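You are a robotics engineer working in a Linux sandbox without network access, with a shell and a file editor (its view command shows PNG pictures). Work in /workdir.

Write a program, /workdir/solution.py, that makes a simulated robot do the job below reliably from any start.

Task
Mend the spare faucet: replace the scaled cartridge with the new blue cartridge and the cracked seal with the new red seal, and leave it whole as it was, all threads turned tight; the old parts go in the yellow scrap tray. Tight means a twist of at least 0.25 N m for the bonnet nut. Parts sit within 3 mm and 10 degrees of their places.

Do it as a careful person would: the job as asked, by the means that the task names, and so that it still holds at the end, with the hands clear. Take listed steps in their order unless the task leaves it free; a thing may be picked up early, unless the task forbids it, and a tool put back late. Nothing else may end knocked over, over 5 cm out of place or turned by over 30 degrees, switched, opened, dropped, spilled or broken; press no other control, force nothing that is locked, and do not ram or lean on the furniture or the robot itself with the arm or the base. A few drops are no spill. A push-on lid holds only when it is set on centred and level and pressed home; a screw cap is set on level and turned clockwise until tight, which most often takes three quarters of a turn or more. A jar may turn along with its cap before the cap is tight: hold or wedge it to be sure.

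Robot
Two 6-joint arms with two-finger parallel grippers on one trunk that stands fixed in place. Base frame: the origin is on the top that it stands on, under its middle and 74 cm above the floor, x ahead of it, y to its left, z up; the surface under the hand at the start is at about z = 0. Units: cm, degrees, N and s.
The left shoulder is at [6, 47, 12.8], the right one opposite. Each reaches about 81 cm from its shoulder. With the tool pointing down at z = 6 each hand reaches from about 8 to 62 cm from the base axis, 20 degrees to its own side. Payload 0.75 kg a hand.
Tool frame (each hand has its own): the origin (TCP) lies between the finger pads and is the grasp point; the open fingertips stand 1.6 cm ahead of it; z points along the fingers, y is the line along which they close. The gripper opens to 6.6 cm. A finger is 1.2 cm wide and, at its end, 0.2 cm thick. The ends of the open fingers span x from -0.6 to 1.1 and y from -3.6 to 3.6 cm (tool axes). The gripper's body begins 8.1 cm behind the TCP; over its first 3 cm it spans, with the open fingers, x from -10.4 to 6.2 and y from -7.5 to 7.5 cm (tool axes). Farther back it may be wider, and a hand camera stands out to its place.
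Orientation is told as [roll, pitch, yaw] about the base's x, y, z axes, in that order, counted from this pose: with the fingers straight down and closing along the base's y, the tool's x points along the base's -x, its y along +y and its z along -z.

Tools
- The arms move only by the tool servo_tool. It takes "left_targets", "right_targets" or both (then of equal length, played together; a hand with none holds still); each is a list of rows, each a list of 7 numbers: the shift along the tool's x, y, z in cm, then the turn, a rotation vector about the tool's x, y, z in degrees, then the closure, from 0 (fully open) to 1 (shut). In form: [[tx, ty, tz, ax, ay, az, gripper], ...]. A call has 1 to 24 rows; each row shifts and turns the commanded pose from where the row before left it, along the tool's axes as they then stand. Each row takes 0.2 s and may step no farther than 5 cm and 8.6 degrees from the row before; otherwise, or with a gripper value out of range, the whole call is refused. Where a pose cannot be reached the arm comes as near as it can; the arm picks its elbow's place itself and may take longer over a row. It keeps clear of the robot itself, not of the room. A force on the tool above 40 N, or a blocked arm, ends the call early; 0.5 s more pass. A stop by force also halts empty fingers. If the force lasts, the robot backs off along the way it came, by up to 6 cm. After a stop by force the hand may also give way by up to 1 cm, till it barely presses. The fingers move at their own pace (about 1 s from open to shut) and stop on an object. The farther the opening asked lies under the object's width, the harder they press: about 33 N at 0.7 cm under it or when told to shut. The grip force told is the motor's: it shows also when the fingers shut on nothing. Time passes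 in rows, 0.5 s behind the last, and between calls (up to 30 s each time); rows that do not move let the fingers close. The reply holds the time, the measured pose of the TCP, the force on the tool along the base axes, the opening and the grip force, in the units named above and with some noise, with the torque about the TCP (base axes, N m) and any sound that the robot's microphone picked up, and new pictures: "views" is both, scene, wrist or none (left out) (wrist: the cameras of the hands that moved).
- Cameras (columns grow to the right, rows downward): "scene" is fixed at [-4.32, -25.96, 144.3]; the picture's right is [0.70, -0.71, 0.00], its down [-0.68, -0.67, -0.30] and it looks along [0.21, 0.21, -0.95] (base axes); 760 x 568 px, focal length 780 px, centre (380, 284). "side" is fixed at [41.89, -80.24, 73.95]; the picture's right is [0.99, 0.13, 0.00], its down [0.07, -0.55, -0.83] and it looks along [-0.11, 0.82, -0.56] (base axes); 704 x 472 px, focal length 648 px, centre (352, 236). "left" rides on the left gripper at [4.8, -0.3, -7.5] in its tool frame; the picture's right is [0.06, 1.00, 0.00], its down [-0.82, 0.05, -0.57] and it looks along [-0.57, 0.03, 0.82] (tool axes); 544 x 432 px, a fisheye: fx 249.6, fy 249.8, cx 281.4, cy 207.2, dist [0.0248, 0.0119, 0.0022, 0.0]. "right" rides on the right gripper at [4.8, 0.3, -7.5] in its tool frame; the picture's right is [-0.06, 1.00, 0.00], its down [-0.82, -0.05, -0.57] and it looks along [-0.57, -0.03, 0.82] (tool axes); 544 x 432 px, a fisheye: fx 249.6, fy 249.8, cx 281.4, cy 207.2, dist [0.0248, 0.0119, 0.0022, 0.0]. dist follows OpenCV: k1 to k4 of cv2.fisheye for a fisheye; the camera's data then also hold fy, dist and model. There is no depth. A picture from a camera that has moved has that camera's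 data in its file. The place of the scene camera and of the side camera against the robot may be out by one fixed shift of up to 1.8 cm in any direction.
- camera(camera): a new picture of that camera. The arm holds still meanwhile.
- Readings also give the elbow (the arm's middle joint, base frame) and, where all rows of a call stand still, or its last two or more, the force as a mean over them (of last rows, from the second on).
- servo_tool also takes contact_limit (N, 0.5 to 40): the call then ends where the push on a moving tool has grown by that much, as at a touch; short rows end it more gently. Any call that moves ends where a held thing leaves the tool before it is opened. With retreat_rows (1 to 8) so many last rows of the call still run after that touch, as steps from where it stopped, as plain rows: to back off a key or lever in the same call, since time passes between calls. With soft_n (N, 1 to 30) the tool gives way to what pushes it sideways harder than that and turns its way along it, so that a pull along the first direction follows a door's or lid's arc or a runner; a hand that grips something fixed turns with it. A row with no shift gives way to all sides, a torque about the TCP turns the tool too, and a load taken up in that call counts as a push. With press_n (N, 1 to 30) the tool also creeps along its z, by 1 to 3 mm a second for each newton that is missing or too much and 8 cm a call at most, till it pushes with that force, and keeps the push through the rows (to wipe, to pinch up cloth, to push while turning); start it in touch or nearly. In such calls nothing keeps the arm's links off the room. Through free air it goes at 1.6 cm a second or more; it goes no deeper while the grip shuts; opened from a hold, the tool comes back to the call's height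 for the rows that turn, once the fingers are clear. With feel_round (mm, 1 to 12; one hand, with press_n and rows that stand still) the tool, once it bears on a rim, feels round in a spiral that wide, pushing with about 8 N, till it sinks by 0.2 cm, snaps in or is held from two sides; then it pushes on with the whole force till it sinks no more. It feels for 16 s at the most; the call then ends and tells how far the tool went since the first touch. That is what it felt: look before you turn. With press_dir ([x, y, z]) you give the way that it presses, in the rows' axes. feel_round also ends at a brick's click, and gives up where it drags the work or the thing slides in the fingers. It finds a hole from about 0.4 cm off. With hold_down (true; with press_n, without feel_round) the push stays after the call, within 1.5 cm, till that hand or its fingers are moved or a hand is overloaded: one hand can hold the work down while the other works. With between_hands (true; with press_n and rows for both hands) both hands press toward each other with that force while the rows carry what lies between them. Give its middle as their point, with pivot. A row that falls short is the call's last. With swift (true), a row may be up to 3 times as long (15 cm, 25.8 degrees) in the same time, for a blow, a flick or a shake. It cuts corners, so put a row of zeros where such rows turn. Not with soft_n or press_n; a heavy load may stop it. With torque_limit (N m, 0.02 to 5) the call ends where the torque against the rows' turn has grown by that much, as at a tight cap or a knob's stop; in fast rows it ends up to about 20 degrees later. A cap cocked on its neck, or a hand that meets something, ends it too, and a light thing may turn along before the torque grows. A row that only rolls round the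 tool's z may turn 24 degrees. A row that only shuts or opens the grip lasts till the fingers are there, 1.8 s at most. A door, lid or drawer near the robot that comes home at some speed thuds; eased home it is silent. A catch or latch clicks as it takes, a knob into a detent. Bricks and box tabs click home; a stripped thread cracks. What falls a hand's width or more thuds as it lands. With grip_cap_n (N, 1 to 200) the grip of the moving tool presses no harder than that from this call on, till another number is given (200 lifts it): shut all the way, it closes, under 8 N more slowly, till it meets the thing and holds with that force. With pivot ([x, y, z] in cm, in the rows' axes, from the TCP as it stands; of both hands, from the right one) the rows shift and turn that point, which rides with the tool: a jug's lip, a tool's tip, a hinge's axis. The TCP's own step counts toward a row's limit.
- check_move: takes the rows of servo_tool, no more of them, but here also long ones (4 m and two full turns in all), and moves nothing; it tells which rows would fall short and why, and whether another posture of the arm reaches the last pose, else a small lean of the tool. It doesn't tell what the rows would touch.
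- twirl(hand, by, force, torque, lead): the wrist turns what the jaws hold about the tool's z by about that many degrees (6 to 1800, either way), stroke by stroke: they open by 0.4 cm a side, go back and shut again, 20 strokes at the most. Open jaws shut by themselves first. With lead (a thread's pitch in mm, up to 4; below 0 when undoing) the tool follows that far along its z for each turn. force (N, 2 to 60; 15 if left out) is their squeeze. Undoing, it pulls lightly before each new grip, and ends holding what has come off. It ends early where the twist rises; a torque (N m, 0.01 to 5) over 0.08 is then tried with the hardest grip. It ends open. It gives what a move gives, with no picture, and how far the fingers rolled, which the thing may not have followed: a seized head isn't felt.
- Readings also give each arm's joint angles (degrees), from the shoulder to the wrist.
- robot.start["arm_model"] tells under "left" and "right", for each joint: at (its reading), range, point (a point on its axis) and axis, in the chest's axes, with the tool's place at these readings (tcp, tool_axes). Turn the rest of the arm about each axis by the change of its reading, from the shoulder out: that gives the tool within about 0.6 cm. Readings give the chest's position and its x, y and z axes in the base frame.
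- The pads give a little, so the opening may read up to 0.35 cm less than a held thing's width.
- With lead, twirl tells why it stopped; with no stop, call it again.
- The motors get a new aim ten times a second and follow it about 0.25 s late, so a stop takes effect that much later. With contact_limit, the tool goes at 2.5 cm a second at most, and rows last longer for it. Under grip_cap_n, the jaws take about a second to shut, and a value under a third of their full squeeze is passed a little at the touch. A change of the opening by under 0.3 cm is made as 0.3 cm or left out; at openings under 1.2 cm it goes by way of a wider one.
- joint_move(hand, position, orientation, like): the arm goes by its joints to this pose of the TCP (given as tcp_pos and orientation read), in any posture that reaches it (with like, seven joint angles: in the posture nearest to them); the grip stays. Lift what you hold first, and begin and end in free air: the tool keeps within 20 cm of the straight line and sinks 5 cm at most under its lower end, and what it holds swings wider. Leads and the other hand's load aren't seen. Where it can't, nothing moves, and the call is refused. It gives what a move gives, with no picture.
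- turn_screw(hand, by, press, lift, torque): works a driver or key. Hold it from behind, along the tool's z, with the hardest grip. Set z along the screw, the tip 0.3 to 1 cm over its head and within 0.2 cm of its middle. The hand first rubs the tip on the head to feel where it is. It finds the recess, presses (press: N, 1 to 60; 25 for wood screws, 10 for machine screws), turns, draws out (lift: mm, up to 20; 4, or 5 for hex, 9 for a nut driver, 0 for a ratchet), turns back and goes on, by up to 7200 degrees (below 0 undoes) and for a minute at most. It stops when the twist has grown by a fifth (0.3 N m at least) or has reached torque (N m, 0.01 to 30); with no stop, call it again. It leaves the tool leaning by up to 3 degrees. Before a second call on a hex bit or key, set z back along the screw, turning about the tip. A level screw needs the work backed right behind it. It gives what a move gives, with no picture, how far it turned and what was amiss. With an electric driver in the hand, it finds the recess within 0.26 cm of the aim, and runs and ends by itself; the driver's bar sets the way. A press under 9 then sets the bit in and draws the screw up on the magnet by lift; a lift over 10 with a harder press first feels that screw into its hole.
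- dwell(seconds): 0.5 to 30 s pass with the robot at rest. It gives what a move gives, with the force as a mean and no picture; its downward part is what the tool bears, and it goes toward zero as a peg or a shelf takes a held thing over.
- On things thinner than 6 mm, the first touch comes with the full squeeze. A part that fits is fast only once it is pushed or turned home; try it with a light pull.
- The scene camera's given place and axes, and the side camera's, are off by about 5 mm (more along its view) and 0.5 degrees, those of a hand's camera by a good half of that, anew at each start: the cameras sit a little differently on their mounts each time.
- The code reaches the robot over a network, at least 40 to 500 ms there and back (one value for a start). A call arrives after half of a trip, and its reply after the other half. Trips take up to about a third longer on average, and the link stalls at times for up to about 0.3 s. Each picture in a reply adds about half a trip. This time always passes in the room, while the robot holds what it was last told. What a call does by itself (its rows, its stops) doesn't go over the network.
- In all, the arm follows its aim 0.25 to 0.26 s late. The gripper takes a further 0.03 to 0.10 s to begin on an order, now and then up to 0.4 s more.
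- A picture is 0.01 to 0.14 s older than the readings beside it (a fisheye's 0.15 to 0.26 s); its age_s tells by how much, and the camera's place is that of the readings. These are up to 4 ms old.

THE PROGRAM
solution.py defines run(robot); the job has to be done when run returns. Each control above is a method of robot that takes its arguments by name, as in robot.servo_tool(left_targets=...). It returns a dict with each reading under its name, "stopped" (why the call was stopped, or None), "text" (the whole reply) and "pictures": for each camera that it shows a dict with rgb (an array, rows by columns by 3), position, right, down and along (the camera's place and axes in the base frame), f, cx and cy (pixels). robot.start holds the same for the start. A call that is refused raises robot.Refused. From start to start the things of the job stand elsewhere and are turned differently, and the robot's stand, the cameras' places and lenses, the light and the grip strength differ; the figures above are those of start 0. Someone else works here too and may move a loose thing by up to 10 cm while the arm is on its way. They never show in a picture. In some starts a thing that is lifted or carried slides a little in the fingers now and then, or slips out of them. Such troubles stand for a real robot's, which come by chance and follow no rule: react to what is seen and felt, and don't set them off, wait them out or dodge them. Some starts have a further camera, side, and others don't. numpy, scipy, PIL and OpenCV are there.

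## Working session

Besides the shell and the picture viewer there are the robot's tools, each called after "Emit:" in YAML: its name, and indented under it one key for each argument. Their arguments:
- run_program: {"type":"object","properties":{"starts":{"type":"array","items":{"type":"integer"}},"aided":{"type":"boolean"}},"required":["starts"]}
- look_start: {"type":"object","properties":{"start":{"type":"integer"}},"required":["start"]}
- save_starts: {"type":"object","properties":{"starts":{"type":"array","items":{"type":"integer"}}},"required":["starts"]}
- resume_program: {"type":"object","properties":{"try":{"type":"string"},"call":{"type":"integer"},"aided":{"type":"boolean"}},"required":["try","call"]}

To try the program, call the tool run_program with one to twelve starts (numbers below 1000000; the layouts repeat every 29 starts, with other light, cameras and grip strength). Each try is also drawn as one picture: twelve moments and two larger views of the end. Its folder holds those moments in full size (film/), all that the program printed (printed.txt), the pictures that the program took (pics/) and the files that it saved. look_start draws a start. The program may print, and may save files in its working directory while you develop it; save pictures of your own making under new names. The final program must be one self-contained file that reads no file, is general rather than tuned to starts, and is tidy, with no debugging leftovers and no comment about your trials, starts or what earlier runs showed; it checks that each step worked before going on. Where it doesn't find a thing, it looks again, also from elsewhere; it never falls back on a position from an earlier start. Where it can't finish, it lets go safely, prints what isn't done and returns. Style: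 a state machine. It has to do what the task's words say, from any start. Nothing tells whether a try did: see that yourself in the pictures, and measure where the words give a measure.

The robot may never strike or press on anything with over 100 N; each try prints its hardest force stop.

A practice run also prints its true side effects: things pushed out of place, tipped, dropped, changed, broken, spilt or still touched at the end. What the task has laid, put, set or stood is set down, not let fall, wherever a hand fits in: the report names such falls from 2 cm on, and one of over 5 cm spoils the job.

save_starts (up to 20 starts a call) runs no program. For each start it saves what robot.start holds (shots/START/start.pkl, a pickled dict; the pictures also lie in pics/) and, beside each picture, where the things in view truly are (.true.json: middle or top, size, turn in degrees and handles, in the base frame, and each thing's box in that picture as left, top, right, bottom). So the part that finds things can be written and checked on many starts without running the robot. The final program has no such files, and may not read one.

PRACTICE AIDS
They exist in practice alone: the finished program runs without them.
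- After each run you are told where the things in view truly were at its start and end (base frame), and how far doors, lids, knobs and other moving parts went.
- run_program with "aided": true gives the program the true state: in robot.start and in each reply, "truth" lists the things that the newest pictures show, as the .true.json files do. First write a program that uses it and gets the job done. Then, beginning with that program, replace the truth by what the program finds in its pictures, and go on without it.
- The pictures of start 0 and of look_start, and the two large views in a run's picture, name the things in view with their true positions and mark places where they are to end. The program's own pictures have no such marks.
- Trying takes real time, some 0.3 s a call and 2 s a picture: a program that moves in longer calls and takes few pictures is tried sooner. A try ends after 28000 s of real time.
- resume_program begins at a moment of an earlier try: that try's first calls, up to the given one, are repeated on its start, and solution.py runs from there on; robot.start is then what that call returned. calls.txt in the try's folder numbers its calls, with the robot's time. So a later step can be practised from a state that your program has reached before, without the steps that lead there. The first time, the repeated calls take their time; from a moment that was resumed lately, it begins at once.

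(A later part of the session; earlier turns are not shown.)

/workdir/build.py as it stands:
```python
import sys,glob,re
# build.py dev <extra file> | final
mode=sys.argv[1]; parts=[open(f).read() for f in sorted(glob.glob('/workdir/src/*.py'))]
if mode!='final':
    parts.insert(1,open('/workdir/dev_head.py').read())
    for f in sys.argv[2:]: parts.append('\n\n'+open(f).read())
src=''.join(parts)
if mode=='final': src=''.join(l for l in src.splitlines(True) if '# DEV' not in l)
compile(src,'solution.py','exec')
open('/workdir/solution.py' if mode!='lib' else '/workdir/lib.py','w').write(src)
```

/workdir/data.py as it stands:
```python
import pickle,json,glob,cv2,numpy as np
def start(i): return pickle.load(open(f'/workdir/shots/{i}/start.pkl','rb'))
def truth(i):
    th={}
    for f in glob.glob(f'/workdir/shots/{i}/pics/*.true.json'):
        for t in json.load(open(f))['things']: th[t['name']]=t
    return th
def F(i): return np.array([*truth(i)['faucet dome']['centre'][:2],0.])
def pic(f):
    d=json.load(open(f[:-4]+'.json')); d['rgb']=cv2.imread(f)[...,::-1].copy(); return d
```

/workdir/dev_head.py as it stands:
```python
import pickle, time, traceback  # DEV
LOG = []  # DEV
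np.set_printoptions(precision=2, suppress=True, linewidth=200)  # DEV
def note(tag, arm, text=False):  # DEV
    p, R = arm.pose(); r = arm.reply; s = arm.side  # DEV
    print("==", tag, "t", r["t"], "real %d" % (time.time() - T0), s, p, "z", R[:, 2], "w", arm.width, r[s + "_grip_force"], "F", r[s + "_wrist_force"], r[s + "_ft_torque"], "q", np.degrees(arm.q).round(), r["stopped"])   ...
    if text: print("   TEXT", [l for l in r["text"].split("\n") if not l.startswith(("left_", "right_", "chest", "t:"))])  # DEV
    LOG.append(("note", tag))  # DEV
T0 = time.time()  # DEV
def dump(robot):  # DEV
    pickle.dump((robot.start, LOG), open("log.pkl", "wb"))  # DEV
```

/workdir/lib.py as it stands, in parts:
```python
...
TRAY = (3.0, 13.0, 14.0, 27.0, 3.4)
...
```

Emit:
run_program:
  starts: [3,17,15]
  aided: true

```text
start 3: the program ran to its end; ended at 238 s after 74 calls; force stops 1, the hardest at 40 N; side effects: fc nut is still touched; picture: runs/005_start3/film.png
truly, at the start (base frame, cm): new blue cartridge middle [39.5, -7.1, 4.7], turned -151.0 degrees; new red seal middle [30.5, -19.0, 1.9], turned 90.0 degrees; faucet dome middle [34.5, 5.0, 12.0], turned -90.0 degrees; spare faucet lever middle [31.3, 5.0, 15.8], turned -90.0 degrees; yellow scrap tray inside top [42.5, 25.5, 1.3], turned 90.0 degrees; spare faucet body middle [33.0, 5.0, 6.1], turned -90.0 degrees; yellow scrap tray middle [42.5, 25.5, 2.2], turned -90.0 degrees; faucet parts board middle [36.5, 5.0, 1.2], turned -90.0 degrees; dental floss pack middle [40.5, 47.0, 1.2], turned -98.0 degrees; faucet leaflet middle [63.5, 3.2, 13.3], turned -88.0 degrees
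truly, at the end (base frame, cm): new blue cartridge middle [39.5, -7.1, 4.7], turned -151.0 degrees; new red seal middle [30.5, -19.0, 1.9], turned 90.0 degrees; bonnet nut middle [34.6, 6.6, 11.7], turned 81.0 degrees; faucet dome middle [18.1, 15.5, 2.1], turned -81.0 degrees; spare faucet lever middle [29.3, 23.2, 1.7], turned -91.0 degrees; scaled cartridge middle [34.8, 6.6, 12.3], turned -85.0 degrees; cracked seal middle [34.6, 6.6, 12.5], turned -87.0 degrees; yellow scrap tray inside top [42.5, 25.5, 1.3], turned 90.0 degrees; spare faucet body middle [33.1, 6.4, 6.1], turned -84.0 degrees; faucet parts board middle [36.5, 5.0, 1.2], turned -90.0 degrees; yellow scrap tray middle [42.5, 25.5, 2.2], turned -90.0 degrees; faucet leaflet middle [63.5, 3.2, 13.3], turned -88.0 degrees; blue t-shirt middle [33.3, -55.6, 3.2], its own corners (two of the hem, then the upper outer ends) [[25.4, -56.0, 0.1], [32.6, -55.2, 0.1], [38.3, -65.4, 0.1], [27.8, -47.9, 0.1]], the middle of its top edge [41.7, -57.8, 0.5], 21% lying open; dental floss pack middle [40.5, 47.0, 1.2], turned -98.0 degrees
] [3.0, 3.3, 7.5] -85.0 0 [8.5, 16.0]
  look left 138 change [0.36 0.17 0.29] [-0.24 -0.39 -0.01] err [ 0.16  1.23 -0.96 -1.41 -2.11 -0.83] [-1.3   0.15  0.7 ]
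== view t 231.1 real 534 left [ 0.43 -0.05 18.24] z [ 0.15 -0.21 -0.97] w 6.59 0.0 F [-6.8, 9.0, -3.7] [-0.13, -0.2, 0.0] q [54. 21. 72.  2. 74. -1.] None
     T new blue cartridge [  5.  -12.1   4.7] [3.0, 3.3, 7.5] -151.0 0 [0.9, 8.4]
     T new red seal [ -4.  -24.    1.9] [2.9, 2.9, 0.4] 90.0 0 [1.7, 2.1]
     T bonnet nut [ 0.1  1.6 11.7] [4.4, 4.4, 2.7] 76.0 0 [10.3, 13.1]
     T faucet dome [-16.4  10.5   2.1] [5.2, 5.2, 4.2] -81.0 0 [0.0, 4.2]
     T spare faucet lever [-5.2 18.2  1.7] [3.0, 9.3, 2.4] -91.0 11 [-0.4, 3.7]
     T scaled cartridge [ 0.3  1.6 12.3] [3.0, 3.3, 7.5] -85.0 0 [8.5, 16.0]
     T cracked seal [ 0.1  1.6 12.5] [2.9, 2.9, 0.4] -87.0 0 [12.3, 12.7]
  look left 71 change [-0.06  0.06  0.04] [-0.01  0.16  0.03] err [ 0.13  1.13 -0.87 -1.29 -2.   -0.81] [-1.31  0.16  0.71]
== view t 233.6 real 539 left [ 0.02  2.06 14.44] z [-0.01 -0.42 -0.91] w 6.59 0.0 F [8.4, -10.0, 0.9] [0.23, 0.09, -0.07] q [ 46.  16.  88.  21.  61. -51.] None
     T new blue cartridge [  5.  -12.1   4.7] [3.0, 3.3, 7.5] -151.0 0 [0.9, 8.4]
     T new red seal [ -4.  -24.    1.9] [2.9, 2.9, 0.4] 90.0 0 [1.7, 2.1]
     T bonnet nut [ 0.1  1.6 11.7] [4.4, 4.4, 2.7] 76.0 0 [10.3, 13.1]
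     T faucet dome [-16.4  10.5   2.1] [5.2, 5.2, 4.2] -81.0 0 [0.0, 4.2]
     T spare faucet lever [-5.2 18.2  1.7] [3.0, 9.3, 2.4] -91.0 11 [-0.4, 3.7]
     T scaled cartridge [ 0.3  1.6 12.3] [3.0, 3.3, 7.5] -85.0 0 [8.5, 16.0]
     T cracked seal [ 0.1  1.6 12.5] [2.9, 2.9, 0.4] -87.0 0 [12.3, 12.7]
  look left 66 change [-1.18 -1.11 -0.39] [ 1.12  1.1  -5.2 ] err [ 1.56  2.43 -1.57 -0.22 -2.39 -4.88] [-1.39 -0.22  1.04]
== view t 237.6 real 548 left [-2.6  -1.49 14.5 ] z [ 0.33 -0.01 -0.94] w 6.59 0.0 F [-5.5, 11.1, -1.5] [-0.22, 0.03, -0.07] q [ 63.  23.  76. -18.  75.  69.] None
     T new blue cartridge [  5.  -12.1   4.7] [3.0, 3.3, 7.5] -151.0 0 [0.9, 8.4]
     T new red seal [ -4.  -24.    1.9] [2.9, 2.9, 0.4] 90.0 0 [1.7, 2.1]
     T bonnet nut [ 0.1  1.6 11.7] [4.4, 4.4, 2.7] 81.0 0 [10.3, 13.1]
     T faucet dome [-16.4  10.5   2.1] [5.2, 5.2, 4.2] -81.0 0 [0.0, 4.2]
     T spare faucet lever [-5.2 18.2  1.7] [3.0, 9.3, 2.4] -91.0 11 [-0.4, 3.7]
     T scaled cartridge [ 0.3  1.6 12.3] [3.0, 3.3, 7.5] -85.0 0 [8.5, 16.0]
     T cracked seal [ 0.1  1.6 12.5] [2.9, 2.9, 0.4] -87.0 0 [12.3, 12.7]
clock 11:38:36

start 17: the program ran to its end; ended at 187 s after 83 calls; force stops 2, the hardest at 40 N; side effects: fc dome on the floor; fc old cartridge is still touched; picture: runs/005_start17/film.png
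truly, at the start (base frame, cm): new blue cartridge middle [30.0, -25.1, 4.7], turned 95.0 degrees; new red seal middle [25.5, -24.0, 1.9], turned 90.0 degrees; faucet dome middle [29.5, 0.0, 12.0], turned -90.0 degrees; spare faucet lever middle [26.3, 0.0, 15.8], turned -90.0 degrees; yellow scrap tray inside top [37.5, 20.5, 1.3], turned 90.0 degrees; spare faucet body middle [28.0, 0.0, 6.1], turned -90.0 degrees; faucet parts board middle [31.5, 0.0, 1.2], turned -90.0 degrees; yellow scrap tray middle [37.5, 20.5, 2.2], turned -90.0 degrees; faucet leaflet middle [57.7, 3.7, 13.3], turned -94.0 degrees
truly, at the end (base frame, cm): new blue cartridge middle [30.0, -25.1, 4.7], turned 95.0 degrees; new red seal middle [25.5, -24.0, 1.9], turned 90.0 degrees; bonnet nut middle [29.8, 5.3, 11.7], turned 84.0 degrees; faucet dome middle [-90.2, 30.9, -71.9], turned -17.0 degrees; spare faucet lever middle [24.3, 18.1, 1.7], turned -91.0 degrees; scaled cartridge middle [29.9, 5.4, 12.3], turned -73.0 degrees; cracked seal middle [29.7, 5.3, 12.5], turned -72.0 degrees; yellow scrap tray inside top [37.4, 21.2, 1.3], turned 87.0 degrees; spare faucet body middle [28.4, 4.8, 6.1], turned -71.0 degrees; faucet parts board middle [31.5, 0.0, 1.2], turned -90.0 degrees; yellow scrap tray middle [37.4, 21.2, 2.2], turned -93.0 degrees; faucet leaflet middle [57.7, 3.7, 13.3], turned -94.0 degrees; blue t-shirt middle [28.3, -60.6, 3.2], its own corners (two of the hem, then the upper outer ends) [[20.4, -61.0, 0.1], [27.6, -60.2, 0.1], [33.3, -70.4, 0.1], [22.8, -52.9, 0.1]], the middle of its top edge [36.7, -62.8, 0.5], 21% lying open; dental floss pack middle [35.5, 42.0, 1.2], turned -98.0 degrees
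0 0 [8.5, 16.0]
  look left 110 change [ 0.66 -0.01 -0.53] [-0.15 -0.68  0.35] err [-0.02  0.38 -0.55  0.09 -1.93  0.8 ] [-1.23  0.19  0.28]
== view t 181.2 real 455 left [ 1.12  0.05 16.9 ] z [ 0.11 -0.23 -0.97] w 6.6 0.0 F [-6.9, 11.8, -5.0] [-0.25, -0.11, 0.02] q [61. 26. 66.  0. 75. -3.] None
     T new blue cartridge [  0.5 -25.1   4.7] [3.0, 3.3, 7.5] 95.0 0 [0.9, 8.4]
     T new red seal [ -4.  -24.    1.9] [2.9, 2.9, 0.4] 90.0 0 [1.7, 2.1]
     T bonnet nut [ 0.4  5.3 11.7] [4.4, 4.4, 2.7] 60.0 0 [10.3, 13.0]
     T faucet dome [-119.7   30.9  -71.9] [5.2, 5.2, 4.2] -17.0 180 [-74.0, -69.8]
     T spare faucet lever [-5.2 18.1  1.7] [3.0, 9.3, 2.4] -91.0 11 [-0.4, 3.7]
     T scaled cartridge [ 0.5  5.4 12.3] [3.0, 3.3, 7.5] -73.0 0 [8.5, 16.0]
     T cracked seal [ 0.4  5.3 12.5] [2.9, 2.9, 0.4] -72.0 0 [12.3, 12.7]
  look left 62 change [-0.01  0.08  0.08] [-0.09  0.18  0.22] err [-0.12  0.25 -0.48  0.25 -1.86  0.92] [-1.23  0.22  0.29]
== view t 183.1 real 459 left [ 0.15  2.   14.14] z [-0.   -0.42 -0.91] w 6.6 0.0 F [6.7, -11.2, 0.3] [0.19, 0.08, -0.07] q [ 56.  19.  85.  16.  58. -42.] None
     T new blue cartridge [  0.5 -25.1   4.7] [3.0, 3.3, 7.5] 95.0 0 [0.9, 8.4]
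     T new red seal [ -4.  -24.    1.9] [2.9, 2.9, 0.4] 90.0 0 [1.7, 2.1]
     T bonnet nut [ 0.4  5.3 11.7] [4.4, 4.4, 2.7] 60.0 0 [10.3, 13.0]
     T faucet dome [-119.7   30.9  -71.9] [5.2, 5.2, 4.2] -17.0 180 [-74.0, -69.8]
     T spare faucet lever [-5.2 18.1  1.7] [3.0, 9.3, 2.4] -91.0 11 [-0.4, 3.7]
     T scaled cartridge [ 0.5  5.4 12.3] [3.0, 3.3, 7.5] -73.0 0 [8.5, 16.0]
     T cracked seal [ 0.4  5.3 12.5] [2.9, 2.9, 0.4] -72.0 0 [12.3, 12.7]
  look left 60 change [ 0.21  0.01 -0.35] [ 0.19  0.01 -0.69] err [-0.28  0.56 -0.32  0.24 -2.44  0.23] [-1.2   0.23  0.3 ]
== view t 186.7 real 467 left [ 2.18  1.78 14.95] z [ 0.37  0.03 -0.93] w 6.6 0.1 F [6.7, 15.2, -2.8] [-0.2, 0.13, -0.63] q [ 67.  29.  66. -21.  81.  69.] None
     T new blue cartridge [  0.5 -25.1   4.7] [3.0, 3.3, 7.5] 95.0 0 [0.9, 8.4]
     T new red seal [ -4.  -24.    1.9] [2.9, 2.9, 0.4] 90.0 0 [1.7, 2.1]
     T bonnet nut [ 0.3  5.3 11.7] [4.4, 4.4, 2.7] 84.0 0 [10.3, 13.1]
     T faucet dome [-119.7   30.9  -71.9] [5.2, 5.2, 4.2] -17.0 180 [-74.0, -69.8]
     T spare faucet lever [-5.2 18.1  1.7] [3.0, 9.3, 2.4] -91.0 11 [-0.4, 3.7]
     T scaled cartridge [ 0.4  5.4 12.3] [3.0, 3.3, 7.5] -73.0 2 [8.5, 16.1]
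     T cracked seal [ 0.2  5.3 12.5] [2.9, 2.9, 0.4] -72.0 0 [12.3, 12.8]
clock 11:36:59

start 15: the program ran to its end; ended at 358 s after 73 calls; force stops 0; side effects: none; picture: runs/005_start15/film.png
truly, at the start (base frame, cm): new blue cartridge middle [30.8, -1.7, 4.7], turned 66.0 degrees; new red seal middle [30.5, -14.0, 1.9], turned 90.0 degrees; faucet dome middle [34.5, 10.0, 12.0], turned -90.0 degrees; spare faucet lever middle [31.3, 10.0, 15.8], turned -90.0 degrees; yellow scrap tray inside top [42.5, 30.5, 1.3], turned 90.0 degrees; blue t-shirt middle [33.3, -50.6, 3.2], its own corners (two of the hem, then the upper outer ends) [[25.4, -51.0, 0.1], [32.6, -50.2, 0.1], [38.2, -60.4, 0.1], [27.8, -42.9, 0.1]], the middle of its top edge [41.7, -52.9, 0.5], 21% lying open; spare faucet body middle [33.0, 10.0, 6.1], turned -90.0 degrees; yellow scrap tray middle [42.5, 30.5, 2.2], turned -90.0 degrees; faucet parts board middle [36.5, 10.0, 1.2], turned -90.0 degrees; dental floss pack middle [40.5, 52.0, 1.2], turned -98.0 degrees; faucet leaflet middle [64.6, 9.2, 13.3], turned -90.0 degrees
truly, at the end (base frame, cm): new blue cartridge middle [30.8, -1.7, 4.7], turned 66.0 degrees; new red seal middle [30.5, -14.0, 1.9], turned 90.0 degrees; bonnet nut middle [35.4, 10.8, 11.7], turned 69.0 degrees; faucet dome middle [18.2, 20.7, 2.1], turned -151.0 degrees; spare faucet lever middle [29.8, 27.9, 1.7], turned -93.0 degrees; scaled cartridge middle [35.5, 10.7, 12.3], turned -82.0 degrees; yellow scrap tray inside top [42.5, 30.5, 1.3], turned 90.0 degrees; spare faucet body middle [33.9, 10.7, 6.1], turned -86.0 degrees; faucet parts board middle [36.5, 10.0, 1.2], turned -90.0 degrees; yellow scrap tray middle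 [42.5, 30.5, 2.2], turned -90.0 degrees; blue t-shirt middle [33.3, -50.6, 3.2], its own corners (two of the hem, then the upper outer ends) [[25.4, -51.0, 0.1], [32.6, -50.2, 0.1], [38.2, -60.4, 0.1], [27.8, -42.9, 0.1]], the middle of its top edge [41.7, -52.9, 0.5], 21% lying open; faucet leaflet middle [64.6, 9.2, 13.3], turned -90.0 degrees; dental floss pack middle [40.5, 52.0, 1.2], turned -98.0 degrees
[5.2, 5.2, 4.2] -151.0 0 [0.0, 4.2]
     T spare faucet lever [-4.7 17.9  1.7] [3.0, 9.3, 2.4] -93.0 11 [-0.4, 3.7]
     T scaled cartridge [ 1.   0.7 12.3] [3.0, 3.3, 7.5] -82.0 0 [8.5, 16.0]
  look left 142 change [0.11 0.08 0.48] [ 0.05  0.04 -0.02] err [ 1.29  0.67  0.04 -4.81 -1.88 -0.77] [-1.   -0.44  0.55]
== view t 351.7 real 773 left [-0.22 -0.1  18.47] z [ 0.15 -0.2  -0.97] w 6.6 0.0 F [-6.7, 7.7, -3.8] [-0.18, -0.22, 0.04] q [50. 11. 85.  5. 70. -1.] None
     T new blue cartridge [ -3.7 -11.7   4.7] [3.0, 3.3, 7.5] 66.0 0 [0.9, 8.4]
     T new red seal [ -4.  -24.    1.9] [2.9, 2.9, 0.4] 90.0 0 [1.7, 2.1]
     T bonnet nut [ 0.9  0.8 11.7] [4.4, 4.4, 2.7] 69.0 0 [10.3, 13.1]
     T faucet dome [-16.3  10.7   2.1] [5.2, 5.2, 4.2] -151.0 0 [0.0, 4.2]
     T spare faucet lever [-4.7 17.9  1.7] [3.0, 9.3, 2.4] -93.0 11 [-0.4, 3.7]
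     T scaled cartridge [ 1.   0.7 12.3] [3.0, 3.3, 7.5] -82.0 0 [8.5, 16.0]
     T cracked seal [ 0.8  0.7 12.5] [2.9, 2.9, 0.4] -87.0 0 [12.3, 12.7]
  look left 65 change [0.1  0.07 0.08] [-0.01 -0.19 -0.01] err [ 1.17  0.65 -0.05 -4.9  -1.87 -0.89] [-1.   -0.42  0.57]
== view t 353.9 real 780 left [ 0.21  2.02 14.81] z [ 0.   -0.42 -0.91] w 6.6 0.0 F [0.4, -1.0, 3.6] [0.18, 0.12, -0.15] q [ 40.   9.  98.  27.  59. -57.] None
     T new blue cartridge [ -3.7 -11.7   4.7] [3.0, 3.3, 7.5] 66.0 0 [0.9, 8.4]
     T new red seal [ -4.  -24.    1.9] [2.9, 2.9, 0.4] 90.0 0 [1.7, 2.1]
     T bonnet nut [ 0.9  0.8 11.7] [4.4, 4.4, 2.7] 69.0 0 [10.3, 13.1]
     T faucet dome [-16.3  10.7   2.1] [5.2, 5.2, 4.2] -151.0 0 [0.0, 4.2]
     T spare faucet lever [-4.7 17.9  1.7] [3.0, 9.3, 2.4] -93.0 11 [-0.4, 3.7]
     T scaled cartridge [ 1.   0.7 12.3] [3.0, 3.3, 7.5] -82.0 0 [8.5, 16.0]
  look left 101 change [-0.59 -0.36 -0.33] [ 0.8   0.75 -3.62] err [ 1.94  1.37 -0.31 -4.13 -2.23 -4.01] [-1.07 -0.46  0.64]
== view t 357.4 real 788 left [-2.27 -0.79 14.42] z [ 0.33 -0.   -0.94] w 6.6 0.0 F [-4.5, 8.1, -2.1] [-0.27, -0.04, -0.08] q [ 59.  14.  90. -14.  69.  67.] None
     T new blue cartridge [ -3.7 -11.7   4.7] [3.0, 3.3, 7.5] 66.0 0 [0.9, 8.4]
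     T new red seal [ -4.  -24.    1.9] [2.9, 2.9, 0.4] 90.0 0 [1.7, 2.1]
     T bonnet nut [ 0.9  0.8 11.7] [4.4, 4.4, 2.7] 69.0 0 [10.3, 13.1]
     T faucet dome [-16.3  10.7   2.1] [5.2, 5.2, 4.2] -151.0 0 [0.0, 4.2]
     T spare faucet lever [-4.7 17.9  1.7] [3.0, 9.3, 2.4] -93.0 11 [-0.4, 3.7]
     T scaled cartridge [ 1.   0.7 12.3] [3.0, 3.3, 7.5] -82.0 0 [8.5, 16.0]
clock 11:42:14
```

```bash
cd /workdir
grep -E '^==|TEXT|mount' runs/005_start15/printed.txt | cut -c1-330; grep -E 'T (bonnet|faucet dome)' runs/005_start15/printed.txt | uniq | cut -c8-100
```

```text
mount left [ 4.88 -0.1  -7.43] 0.757521660153883
== over lever t 4.5 real 29 left [-1.38 -0.01 19.84] z [ 0.34  0.   -0.94] w 6.6 0.0 F [-4.1, 7.4, -4.9] [-0.28, -0.04, -0.01] q [ 59.  12.  82. -14.  78.  64.] None
== at lever t 7.7 real 50 left [-0.04 -0.07 16.24] z [ 0.34  0.01 -0.94] w 6.6 0.2 F [-5.0, 9.1, -3.4] [-0.2, -0.2, -0.08] q [ 58.  15.  85. -14.  72.  65.] None
== lever gripped t 9.1 real 61 left [-0.03  0.02 16.22] z [ 0.34  0.01 -0.94] w 2.6 32.9 F [-3.6, 6.8, 0.1] [-0.24, -0.12, -0.07] q [ 58.  15.  85. -14.  73.  65.] None
== lever pulled 1 t 10.1 real 69 left [ 0.06 -0.   16.68] z [ 0.33  0.01 -0.94] w 2.6 32.8 F [1.9, -1.3, -7.5] [-0.2, -0.2, -0.02] q [ 57.  15.  84. -14.  74.  64.] None
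== lever pulled t 12.0 real 77 left [-0.18 -0.23 19.27] z [ 0.34 -0.01 -0.94] w 2.6 33.2 F [2.5, -2.5, -7.2] [-0.17, -0.23, -0.03] q [ 58.  14.  81. -13.  77.  63.] None
== lever down t 17.2 real 89 left [-1.7  17.74  2.84] z [ 0.35 -0.   -0.94] w 2.6 32.9 F [-5.6, 1.9, 19.6] [0.15, 0.35, 0.06] q [ 41.   1. 134. -22.  34.  64.] None
== lever parked t 19.6 real 97 left [-3.21 19.22  5.75] z [ 0.33  0.02 -0.94] w 6.6 0.0 F [6.0, -6.2, -3.4] [-0.16, -0.23, -0.11] q [ 41.  -6. 134. -18.  41.  61.] None
== over dome t 28.6 real 109 left [-0.03 -0.   18.47] z [ 0.15 -0.2  -0.97] w 6.6 0.0 F [8.0, -9.4, 2.6] [0.13, 0.25, -0.02] q [50. 12. 84.  5. 71. -1.] None
== at dome t 32.6 real 117 left [ 0.02 -0.   13.49] z [-0.    0.01 -1.  ] w 6.6 0.0 F [-6.2, 7.7, -3.1] [-0.24, -0.09, 0.06] q [50. 23. 75.  5. 84. -0.] None
== dome gripped t 34.4 real 120 left [-0.14 -0.15 13.58] z [-0.    0.01 -1.  ] w 5.17 33.3 F [-6.7, 7.2, -0.3] [-0.17, -0.27, 0.06] q [50. 23. 75.  5. 84. -0.] None
== dome tugged t 35.8 real 125 left [-0.04 -0.06 13.93] z [-0.01  0.   -1.  ] w 5.17 33.0 F [-0.2, -1.1, -5.6] [-0.18, -0.23, 0.01] q [50. 23. 74.  5. 84. -1.] None
== dome twirled t 104.7 real 252 left [-0.15 -0.16 11.91] z [ 0.   -0.01 -1.  ] w 6.6 0.0 F [-0.1, 1.5, 0.2] [0.0, -0.05, -0.05] q [ 50.  23.  78.   5.  80. 175.] None
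   TEXT ['fingers rolled: -153.0', 'strokes: 5']
== dome twirled t 166.9 real 385 left [ 0.06 -0.92 11.19] z [ 0.01 -0.05 -1.  ] w 6.58 0.0 F [-1.7, 1.6, -1.3] [-0.15, -0.17, 0.03] q [ 50.  24.  79.   6.  77. 152.] None
   TEXT ['fingers rolled: -168.0', 'strokes: 4']
== regrip dome t 174.3 real 400 left [ 0.04  0.04 13.31] z [ 0.16 -0.2  -0.97] w 6.58 0.0 F [6.6, -7.0, -1.2] [-0.05, 0.11, 0.01] q [50. 13. 92.  5. 61. -1.] None
== dome gripped t 176.0 real 403 left [-0.15 -0.03 13.35] z [ 0.16 -0.2  -0.97] w 5.17 32.8 F [1.0, -3.4, 0.1] [-0.25, -0.18, 0.0] q [50. 13. 92.  5. 62. -0.] None
== dome lifted t 178.6 real 410 left [ 0.07  0.22 20.1 ] z [ 0.15 -0.2  -0.97] w 5.17 33.1 F [2.1, -0.8, -5.1] [-0.19, -0.24, 0.03] q [49. 11. 82.  5. 74. -1.] None
== dome down t 183.9 real 420 left [-16.85  10.83   3.82] z [ 0.17 -0.21 -0.96] w 5.17 33.0 F [-2.4, 3.7, 17.7] [0.31, 0.2, 0.04] q [ 66.  -8. 142.  -4.  32.  21.] None
== dome parked t 186.4 real 424 left [-17.75  12.02   7.85] z [ 0.16 -0.21 -0.97] w 6.58 0.1 F [0.5, 0.0, -6.8] [-0.24, -0.18, -0.05] q [ 66. -16. 140.  -2.  42.  19.] None
== over nut t 191.4 real 434 left [ 0.02 -0.04 18.46] z [ 0.15 -0.21 -0.97] w 6.58 0.0 F [8.1, -7.8, 1.1] [0.02, 0.13, -0.02] q [50. 12. 85.  5. 70. -1.] None
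== at nut t 195.5 real 441 left [-0.08  0.02 12.83] z [-0.01  0.01 -1.  ] w 6.58 0.2 F [2.6, -3.0, -5.7] [-0.21, -0.13, 0.01] q [50. 23. 76.  5. 83.  0.] None
== nut gripped t 197.3 real 444 left [-0.16  0.02 12.85] z [-0.01  0.01 -1.  ] w 4.35 32.3 F [5.3, -6.9, -1.5] [0.11, 0.34, -0.04] q [50. 23. 76.  5. 83.  0.] None
== nut tugged t 198.7 real 450 left [-0.17  0.05 12.89] z [-0.01  0.01 -1.  ] w 4.35 31.9 F [-0.9, -0.6, -12.9] [-0.4, 0.0, -0.04] q [50. 23. 76.  5. 83. -1.] None
== nut twirled t 266.8 real 589 left [-0.1  -0.1   9.84] z [ 0.01 -0.04 -1.  ] w 6.6 0.1 F [0.3, 0.3, -1.4] [-0.07, -0.14, 0.01] q [ 50.  23.  83.   6.  74. 175.] None
   TEXT ['fingers rolled: -153.0', 'strokes: 5']
== nut twirled t 327.0 real 715 left [-0.66 -0.34 10.89] z [ 0.   -0.03 -1.  ] w 6.6 0.1 F [-3.5, 5.0, 0.4] [0.15, 0.26, 0.02] q [50. 23. 81.  6. 77. 88.] None
   TEXT ['fingers rolled: -85.0', 'strokes: 3']
== regrip nut t 333.2 real 729 left [ 0.02  0.04 12.85] z [ 0.16 -0.21 -0.96] w 6.6 0.1 F [0.6, -2.2, -5.2] [-0.2, -0.07, 0.02] q [50. 13. 93.  5. 60. -0.] None
== nut gripped t 334.9 real 734 left [-0.13 -0.1  12.9 ] z [ 0.16 -0.21 -0.96] w 4.35 33.1 F [1.9, -3.5, -1.8] [-0.1, 0.26, -0.02] q [50. 13. 93.  5. 60. -0.] None
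== nut lifted t 337.4 real 743 left [ 0.12  0.39 20.  ] z [ 0.16 -0.2  -0.97] w 0.0 24.9 F [-1.6, 1.5, -0.7] [-0.01, -0.08, 0.01] q [49. 11. 83.  5. 73. -1.] stopped in row 8 (left hand): the held thing left the tool; the commanded pose is now the measured one
== nut down t 344.5 real 756 left [-17.09  21.15   2.23] z [ 0.15 -0.2  -0.97] w 0.0 23.6 F [0.3, -1.1, 5.0] [0.23, 0.12, -0.06] q [ 49. -23. 158.   6.  31.  -2.] None
== nut parked t 347.5 real 763 left [-17.58  22.02   6.44] z [ 0.17 -0.21 -0.96] w 6.6 0.1 F [0.6, -2.3, -6.7] [-0.18, -0.25, -0.02] q [ 49. -35. 156.   5.  45.  -1.] None
== view t 351.7 real 773 left [-0.22 -0.1  18.47] z [ 0.15 -0.2  -0.97] w 6.6 0.0 F [-6.7, 7.7, -3.8] [-0.18, -0.22, 0.04] q [50. 11. 85.  5. 70. -1.] None
== view t 353.9 real 780 left [ 0.21  2.02 14.81] z [ 0.   -0.42 -0.91] w 6.6 0.0 F [0.4, -1.0, 3.6] [0.18, 0.12, -0.15] q [ 40.   9.  98.  27.  59. -57.] None
== view t 357.4 real 788 left [-2.27 -0.79 14.42] z [ 0.33 -0.   -0.94] w 6.6 0.0 F [-4.5, 8.1, -2.1] [-0.27, -0.04, -0.08] q [ 59.  14.  90. -14.  69.  67.] None
faucet dome [ 0.  0. 12.] [5.2, 5.2, 4.2] -90.0 0 [9.9, 14.1]
bonnet nut [ 0.   0.  11.6] [4.4, 4.4, 2.7] -90.0 0 [10.3, 13.0]
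faucet dome [ 0.  0. 12.] [5.2, 5.2, 4.2] -90.0 0 [9.9, 14.1]
bonnet nut [ 0.   0.  11.6] [4.4, 4.4, 2.7] -90.0 0 [10.3, 13.0]
faucet dome [ 0.  0. 12.] [5.2, 5.2, 4.2] -90.0 0 [9.9, 14.1]
bonnet nut [ 0.   0.  11.6] [4.4, 4.4, 2.7] -90.0 0 [10.3, 13.0]
faucet dome [ 0.1  0.1 12.4] [5.2, 5.2, 4.2] -90.0 0 [10.3, 14.5]
bonnet nut [ 0.   0.  11.6] [4.4, 4.4, 2.7] -90.0 0 [10.3, 13.0]
faucet dome [ 0.   0.  12.1] [5.2, 5.2, 4.2] 59.0 0 [10.0, 14.2]
bonnet nut [ 0.   0.1 11.6] [4.4, 4.4, 2.7] -89.0 0 [10.3, 13.0]
faucet dome [ 0.   0.2 12.1] [5.2, 5.2, 4.2] -135.0 0 [10.0, 14.2]
bonnet nut [ 0.   0.1 11.6] [4.4, 4.4, 2.7] -89.0 0 [10.3, 13.0]
faucet dome [ 0.   0.1 12.1] [5.2, 5.2, 4.2] -151.0 0 [10.0, 14.2]
bonnet nut [ 0.   0.1 11.6] [4.4, 4.4, 2.7] -89.0 0 [10.3, 13.0]
faucet dome [ 0.2  0.5 18.9] [5.2, 5.2, 4.2] -151.0 1 [16.8, 21.0]
bonnet nut [ 0.   0.1 11.6] [4.4, 4.4, 2.7] -89.0 0 [10.3, 13.0]
faucet dome [-16.3  10.7   2.1] [5.2, 5.2, 4.2] -151.0 0 [0.0, 4.2]
bonnet nut [ 0.   0.1 11.6] [4.4, 4.4, 2.7] -89.0 0 [10.3, 13.0]
faucet dome [-16.3  10.7   2.1] [5.2, 5.2, 4.2] -151.0 0 [0.0, 4.2]
bonnet nut [ 0.   0.1 11.6] [4.4, 4.4, 2.7] -89.0 0 [10.3, 13.0]
faucet dome [-16.3  10.7   2.1] [5.2, 5.2, 4.2] -151.0 0 [0.0, 4.2]
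bonnet nut [ 0.   0.1 11.6] [4.4, 4.4, 2.7] -89.0 0 [10.3, 13.0]
faucet dome [-16.3  10.7   2.1] [5.2, 5.2, 4.2] -151.0 0 [0.0, 4.2]
bonnet nut [ 0.   0.1 11.6] [4.4, 4.4, 2.7] -89.0 0 [10.3, 13.0]
faucet dome [-16.3  10.7   2.1] [5.2, 5.2, 4.2] -151.0 0 [0.0, 4.2]
bonnet nut [ 0.   0.1 11.7] [4.4, 4.4, 2.7] 62.0 0 [10.3, 13.1]
faucet dome [-16.3  10.7   2.1] [5.2, 5.2, 4.2] -151.0 0 [0.0, 4.2]
bonnet nut [ 0.   0.1 11.7] [4.4, 4.4, 2.7] 63.0 0 [10.3, 13.1]
faucet dome [-16.3  10.7   2.1] [5.2, 5.2, 4.2] -151.0 0 [0.0, 4.2]
bonnet nut [ 0.   0.1 11.7] [4.4, 4.4, 2.7] 63.0 0 [10.3, 13.1]
faucet dome [-16.3  10.7   2.1] [5.2, 5.2, 4.2] -151.0 0 [0.0, 4.2]
bonnet nut [ 0.9  0.8 11.7] [4.4, 4.4, 2.7] 69.0 0 [10.3, 13.1]
faucet dome [-16.3  10.7   2.1] [5.2, 5.2, 4.2] -151.0 0 [0.0, 4.2]
bonnet nut [ 0.9  0.8 11.7] [4.4, 4.4, 2.7] 69.0 0 [10.3, 13.1]
faucet dome [-16.3  10.7   2.1] [5.2, 5.2, 4.2] -151.0 0 [0.0, 4.2]
bonnet nut [ 0.9  0.8 11.7] [4.4, 4.4, 2.7] 69.0 0 [10.3, 13.1]
faucet dome [-16.3  10.7   2.1] [5.2, 5.2, 4.2] -151.0 0 [0.0, 4.2]
bonnet nut [ 0.9  0.8 11.7] [4.4, 4.4, 2.7] 69.0 0 [10.3, 13.1]
faucet dome [-16.3  10.7   2.1] [5.2, 5.2, 4.2] -151.0 0 [0.0, 4.2]
bonnet nut [ 0.9  0.8 11.7] [4.4, 4.4, 2.7] 69.0 0 [10.3, 13.1]
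faucet dome [-16.3  10.7   2.1] [5.2, 5.2, 4.2] -151.0 0 [0.0, 4.2]
```

```bash
cd /workdir; for s in 3 17; do grep -E '^==.*(dome|nut)|TEXT|T (bonnet|faucet dome|scaled)' runs/005_start$s/printed.txt | sed -E 's/real [0-9]+ left//; s/ \[[0-9.]+, [0-9.]+, [0-9.]+\]//' | awk '!seen[$0]++' | cut -c1-190 | head -32; echo; done
```

```text
     T faucet dome [ 0.  0. 12.] -90.0 0 [9.9, 14.1]
== over dome t 34.9  [ 0.01  0.01 18.33] z [ 0.14 -0.2  -0.97] w 6.59 0.1 F [-5.3, 8.5, -2.0] [0.19, 0.07, -0.04] q [54. 21. 70.  2. 76. -0.] None
     T bonnet nut [ 0.   0.  11.6] -90.0 0 [10.3, 13.0]
     T scaled cartridge [ 0.2  0.  12.2] -90.0 0 [8.5, 16.0]
== at dome t 38.9  [ 0.07 -0.06 13.44] z [-0.01  0.01 -1.  ] w 6.59 0.1 F [-8.2, 11.6, -3.2] [-0.15, -0.08, 0.0] q [54. 34. 58.  2. 91. -0.] None
== dome gripped t 40.9  [-0.1  -0.18 13.43] z [-0.01  0.01 -1.  ] w 5.18 30.1 F [-4.8, 6.6, -0.7] [-0.34, 0.08, 0.02] q [55. 34. 58.  1. 91. -0.] None
== dome tugged t 42.5  [-0.06 -0.14 13.44] z [-0.01  0.01 -1.  ] w 5.18 29.9 F [7.9, -12.6, -1.6] [0.49, -0.28, -0.03] q [55. 34. 58.  2. 91. -0.] None
== dome twirled t 47.2  [ 0.03 -0.02 13.48] z [-0. -0. -1.] w 5.18 29.9 F [2.0, -3.9, 1.2] q [54. 33. 59.  2. 90.  9.] it has come off its thread and is still held
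   TEXT ['heard: pop', 'fingers rolled: -9.0', 'strokes: 1', 'stopped: it has come off its thread and is still held']
     T faucet dome [ 0.1  0.1 12. ] -81.0 0 [9.9, 14.1]
== regrip dome t 52.1  [-0.07  0.08 13.27] z [ 0.14 -0.21 -0.97] w 6.59 0.1 F [1.1, -1.3, -5.9] [-0.17, -0.18, 0.03] q [54. 22. 79.  2. 67. -1.] None
== dome gripped t 54.0  [-0.16  0.06 13.32] z [ 0.14 -0.21 -0.97] w 5.11 29.8 F [1.1, -3.1, -2.2] [-0.07, -0.14, 0.03] q [54. 22. 79.  2. 67. -0.] None
== dome lifted t 56.9  [ 0.1  -0.08 20.61] z [ 0.15 -0.21 -0.97] w 5.11 30.2 F [0.1, -1.3, -5.9] [-0.21, -0.08, 0.03] q [54. 21. 67.  2. 79. -0.] None
     T bonnet nut [ 0.   0.1 11.6] -90.0 0 [10.3, 13.0]
     T faucet dome [ 0.5  0.  19.4] -80.0 1 [17.2, 21.5]
     T scaled cartridge [ 0.2  0.1 12.2] -90.0 0 [8.5, 16.0]
== dome down t 64.1  [-16.94  10.86   3.94] z [ 0.15 -0.23 -0.96] w 5.11 29.2 F [-1.8, 4.4, 20.1] q [ 70.   1. 132.  -6.  34.  20.] None
== dome parked t 67.2  [-17.8   11.96   7.82] z [ 0.14 -0.22 -0.97] w 6.59 0.1 F [0.2, -1.1, -6.2] [-0.18, -0.09, -0.03] q [ 70.  -6. 131.  -5.  43.  20.] None
     T faucet dome [-16.4  10.5   2.1] -81.0 0 [0.0, 4.2]
== over nut t 74.5  [ 0.05 -0.   18.48] z [ 0.15 -0.22 -0.97] w 6.59 0.1 F [9.2, -12.1, 3.1] [0.13, 0.13, -0.01] q [54. 21. 71.  2. 75. -0.] None
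== at nut t 78.4  [-0.05  0.03 12.82] z [-0.01  0.01 -1.  ] w 6.59 0.0 F [-4.3, 6.2, -2.2] [-0.16, -0.19, 0.0] q [54. 33. 60.  2. 90. -0.] None
== nut gripped t 80.4  [-0.17  0.02 12.81] z [-0.01  0.01 -1.  ] w 4.32 30.2 F [-8.6, 11.2, -0.1] [-0.13, -0.23, 0.02] q [55. 34. 59.  2. 90. -0.] None
== nut tugged t 82.2  [-0.18 -0.01 12.81] z [-0.01  0.01 -1.  ] w 4.32 29.8 F [-2.9, 1.8, -12.0] [-0.14, -0.09, 0.11] q [55. 34. 59.  2. 90. -0.] None
== nut twirled t 132.3  [-0.21  0.14 15.26] z [ 0.02 -0.02 -1.  ] w 6.59 0.1 F [-4.8, 5.6, -3.9] [-0.11, -0.18, -0.05] q [ 55.  31.  60.   2.  90. 153.] the force on the tool changed by as m
   TEXT ['stopped: the force on the tool changed by as much as was asked; the commanded pose is now the measured one', 'fingers rolled: -151.0', 'strokes: 3']
     T bonnet nut [ 0.1  0.1 11.7] 63.0 0 [10.3, 13.1]
     T scaled cartridge [ 0.2  0.1 12.3] -90.0 0 [8.5, 16.0]
== nut twirled t 195.6  [ 0.15 -0.91 14.86] z [ 0.02 -0.05 -1.  ] w 0.43 30.1 F [0.0, 0.03, -0.03] q [ 54.  32.  58.   3.  89. 175.] the grip shut on nothing
   TEXT ['fingers rolled: -101.0', 'strokes: 5', 'stopped: the grip shut on nothing']
     T bonnet nut [ 0.   0.1 11.7] 63.0 0 [10.3, 13.1]
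     T scaled cartridge [ 0.1  0.2 12.3] -87.0 1 [8.5, 16.1]
== regrip nut t 209.3  [-0.02 -0.02 12.73] z [ 0.14 -0.21 -0.97] w 6.55 0.0 F [7.5, -9.9, 1.0] q [54. 22. 80.  2. 66. -0.] None

     T faucet dome [ 0.  0. 12.] -90.0 0 [9.9, 14.1]
== over dome t 27.3  [-0.07  0.05 18.52] z [ 0.12 -0.22 -0.97] w 6.58 0.0 F [-4.4, 8.2, -2.2] [-0.04, -0.09, -0.02] q [63. 25. 64. -1. 79. -1.] None
     T bonnet nut [ 0.   0.  11.6] -90.0 0 [10.3, 13.0]
     T scaled cartridge [ 0.2  0.  12.2] -90.0 0 [8.5, 16.0]
== at dome t 32.8  [ 0.06  0.03 13.46] z [-0. -0. -1.] w 6.58 0.1 F [-1.7, 2.1, -4.7] q [63. 38. 50. -0. 94. -2.] None
== dome gripped t 34.3  [-0.14 -0.14 13.68] z [ 0.   -0.01 -1.  ] w 5.12 33.0 F [3.8, -9.5, 0.8] [0.22, 0.14, -0.03] q [63. 38. 50. -0. 94. -2.] None
== dome tugged t 35.7  [-0.05 -0.13 14.17] z [-0.  0. -1.] w 5.12 32.3 F [-8.5, 15.5, -5.6] [-0.2, -0.13, 0.01] q [63. 39. 48. -0. 96. -1.] None
     T faucet dome [ 0.1  0.  12.7] -89.0 0 [10.6, 14.8]
== dome twirled t 74.4  [-0.2   0.06 12.91] z [-0.   -0.01 -1.  ] w 5.15 33.0 F [-2.4, 4.0, -2.3] [-0.18, -0.17, -0.04] q [ 63.  38.  52.  -0.  92. 166.] the arm has no room for the strokes
   TEXT ['fingers rolled: -153.0', 'strokes: 5', 'stopped: the arm has no room for the strokes']
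     T faucet dome [ 0.1  0.  12.1] 64.0 0 [10.0, 14.2]
== regrip dome t 86.2  [ 0.05  0.01 13.34] z [ 0.11 -0.24 -0.97] w 6.55 0.2 F [6.3, -13.3, 0.9] q [62. 26. 73.  0. 69. -1.] None
     T faucet dome [ 0.   0.  12.1] 64.0 0 [10.0, 14.2]
== dome gripped t 87.9  [-0.18 -0.14 13.36] z [ 0.12 -0.23 -0.96] w 5.18 33.3 F [5.4, -11.8, 0.2] q [63. 26. 73. -0. 69. -0.] None
== dome lifted t 90.5  [ 0.08  0.18 20.33] z [ 0.11 -0.23 -0.97] w 5.18 33.1 F [-7.4, 13.2, -6.2] [-0.17, -0.21, 0.04] q [62. 25. 61.  0. 82. -2.] None
     T faucet dome [ 0.4  0.3 19.1] 63.0 1 [16.9, 21.3]
== dome down t 97.9  [-14.17   9.51  20.07] z [ 0.12 -0.24 -0.96] w 5.14 31.4 F [1.8, -7.5, 2.1] q [ 77.  -4. 101.  -4.  70.  14.] None
== dome parked t 100.5  [-14.06   9.52  19.78] z [ 0.12 -0.25 -0.96] w 6.6 0.1 F [2.3, -7.9, 3.7] q [ 77.  -3. 101.  -4.  69.  14.] None
     T faucet dome [-93.7  21.5 -67.1] 95.0 73 [-71.2, -63.1]
     T faucet dome [-119.5   30.9  -71.8] -6.0 176 [-74.1, -69.5]
== over nut t 105.2  [ 0.03  0.04 18.6 ] z [ 0.11 -0.24 -0.96] w 6.6 0.0 F [-5.2, 9.7, -1.4] q [62. 25. 64.  0. 78. -1.] None
     T faucet dome [-119.7   30.9  -71.9] -17.0 180 [-74.0, -69.8]
== at nut t 108.3  [-0.01 -0.   12.79] z [-0.01  0.01 -1.  ] w 6.6 0.1 F [-3.7, 9.7, -1.1] [-0.2, -0.03, 0.0] q [63. 39. 50. -0. 94. -1.] None
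== nut gripped t 110.0  [-0.23 -0.07 12.75] z [-0.01  0.02 -1.  ] w 4.31 32.6 F [-0.1, 1.4, 1.1] [-0.05, 0.37, 0.04] q [63. 39. 50. -0. 95. -1.] None
== nut tugged t 111.6  [-0.23 -0.09 12.76] z [-0.01  0.01 -1.  ] w 4.31 33.0 F [7.8, -18.5, 1.2] [0.39, -0.1, -0.1] q [63. 39. 50. -0. 94. -1.] None
== nut twirled t 151.6  [-0.26 -0.01 11.  ] z [ 0.01 -0.01 -1.  ] w 5.17 32.9 F [0.3, 1.5, -0.9] [0.15, 0.33, -0.13] q [ 63.  37.  57.  -1.  87. 127.] the arm has no room for the strokes
     T bonnet nut [ 0.   0.  11.7] 59.0 0 [10.3, 13.1]
     T scaled cartridge [ 0.2  0.  12.3] -90.0 0 [8.5, 16.0]
== regrip nut t 161.4  [ 0.09  0.04 12.85] z [ 0.11 -0.23 -0.97] w 6.58 0.2 F [5.4, -11.5, 1.6] q [62. 26. 73.  0. 69. -2.] None
== nut gripped t 163.1  [-0.26 -0.09 12.84] z [ 0.11 -0.23 -0.97] w 4.32 33.2 F [4.2, -10.0, 0.3] [0.19, 0.16, -0.05] q [63. 26. 73.  0. 69. -2.] None
== nut lifted t 166.5  [ 0.03  1.43 14.03] z [ 0.06 -0.1  -0.99] w 4.3 31.8 F [2.0, -4.4, -16.7] q [62. 29. 66. -1. 81. -2.] stopped in row 9 (left hand): the force on the tool passed its li
     T bonnet nut [ 0.3  1.6 12.1] 57.0 2 [10.7, 13.6]
```

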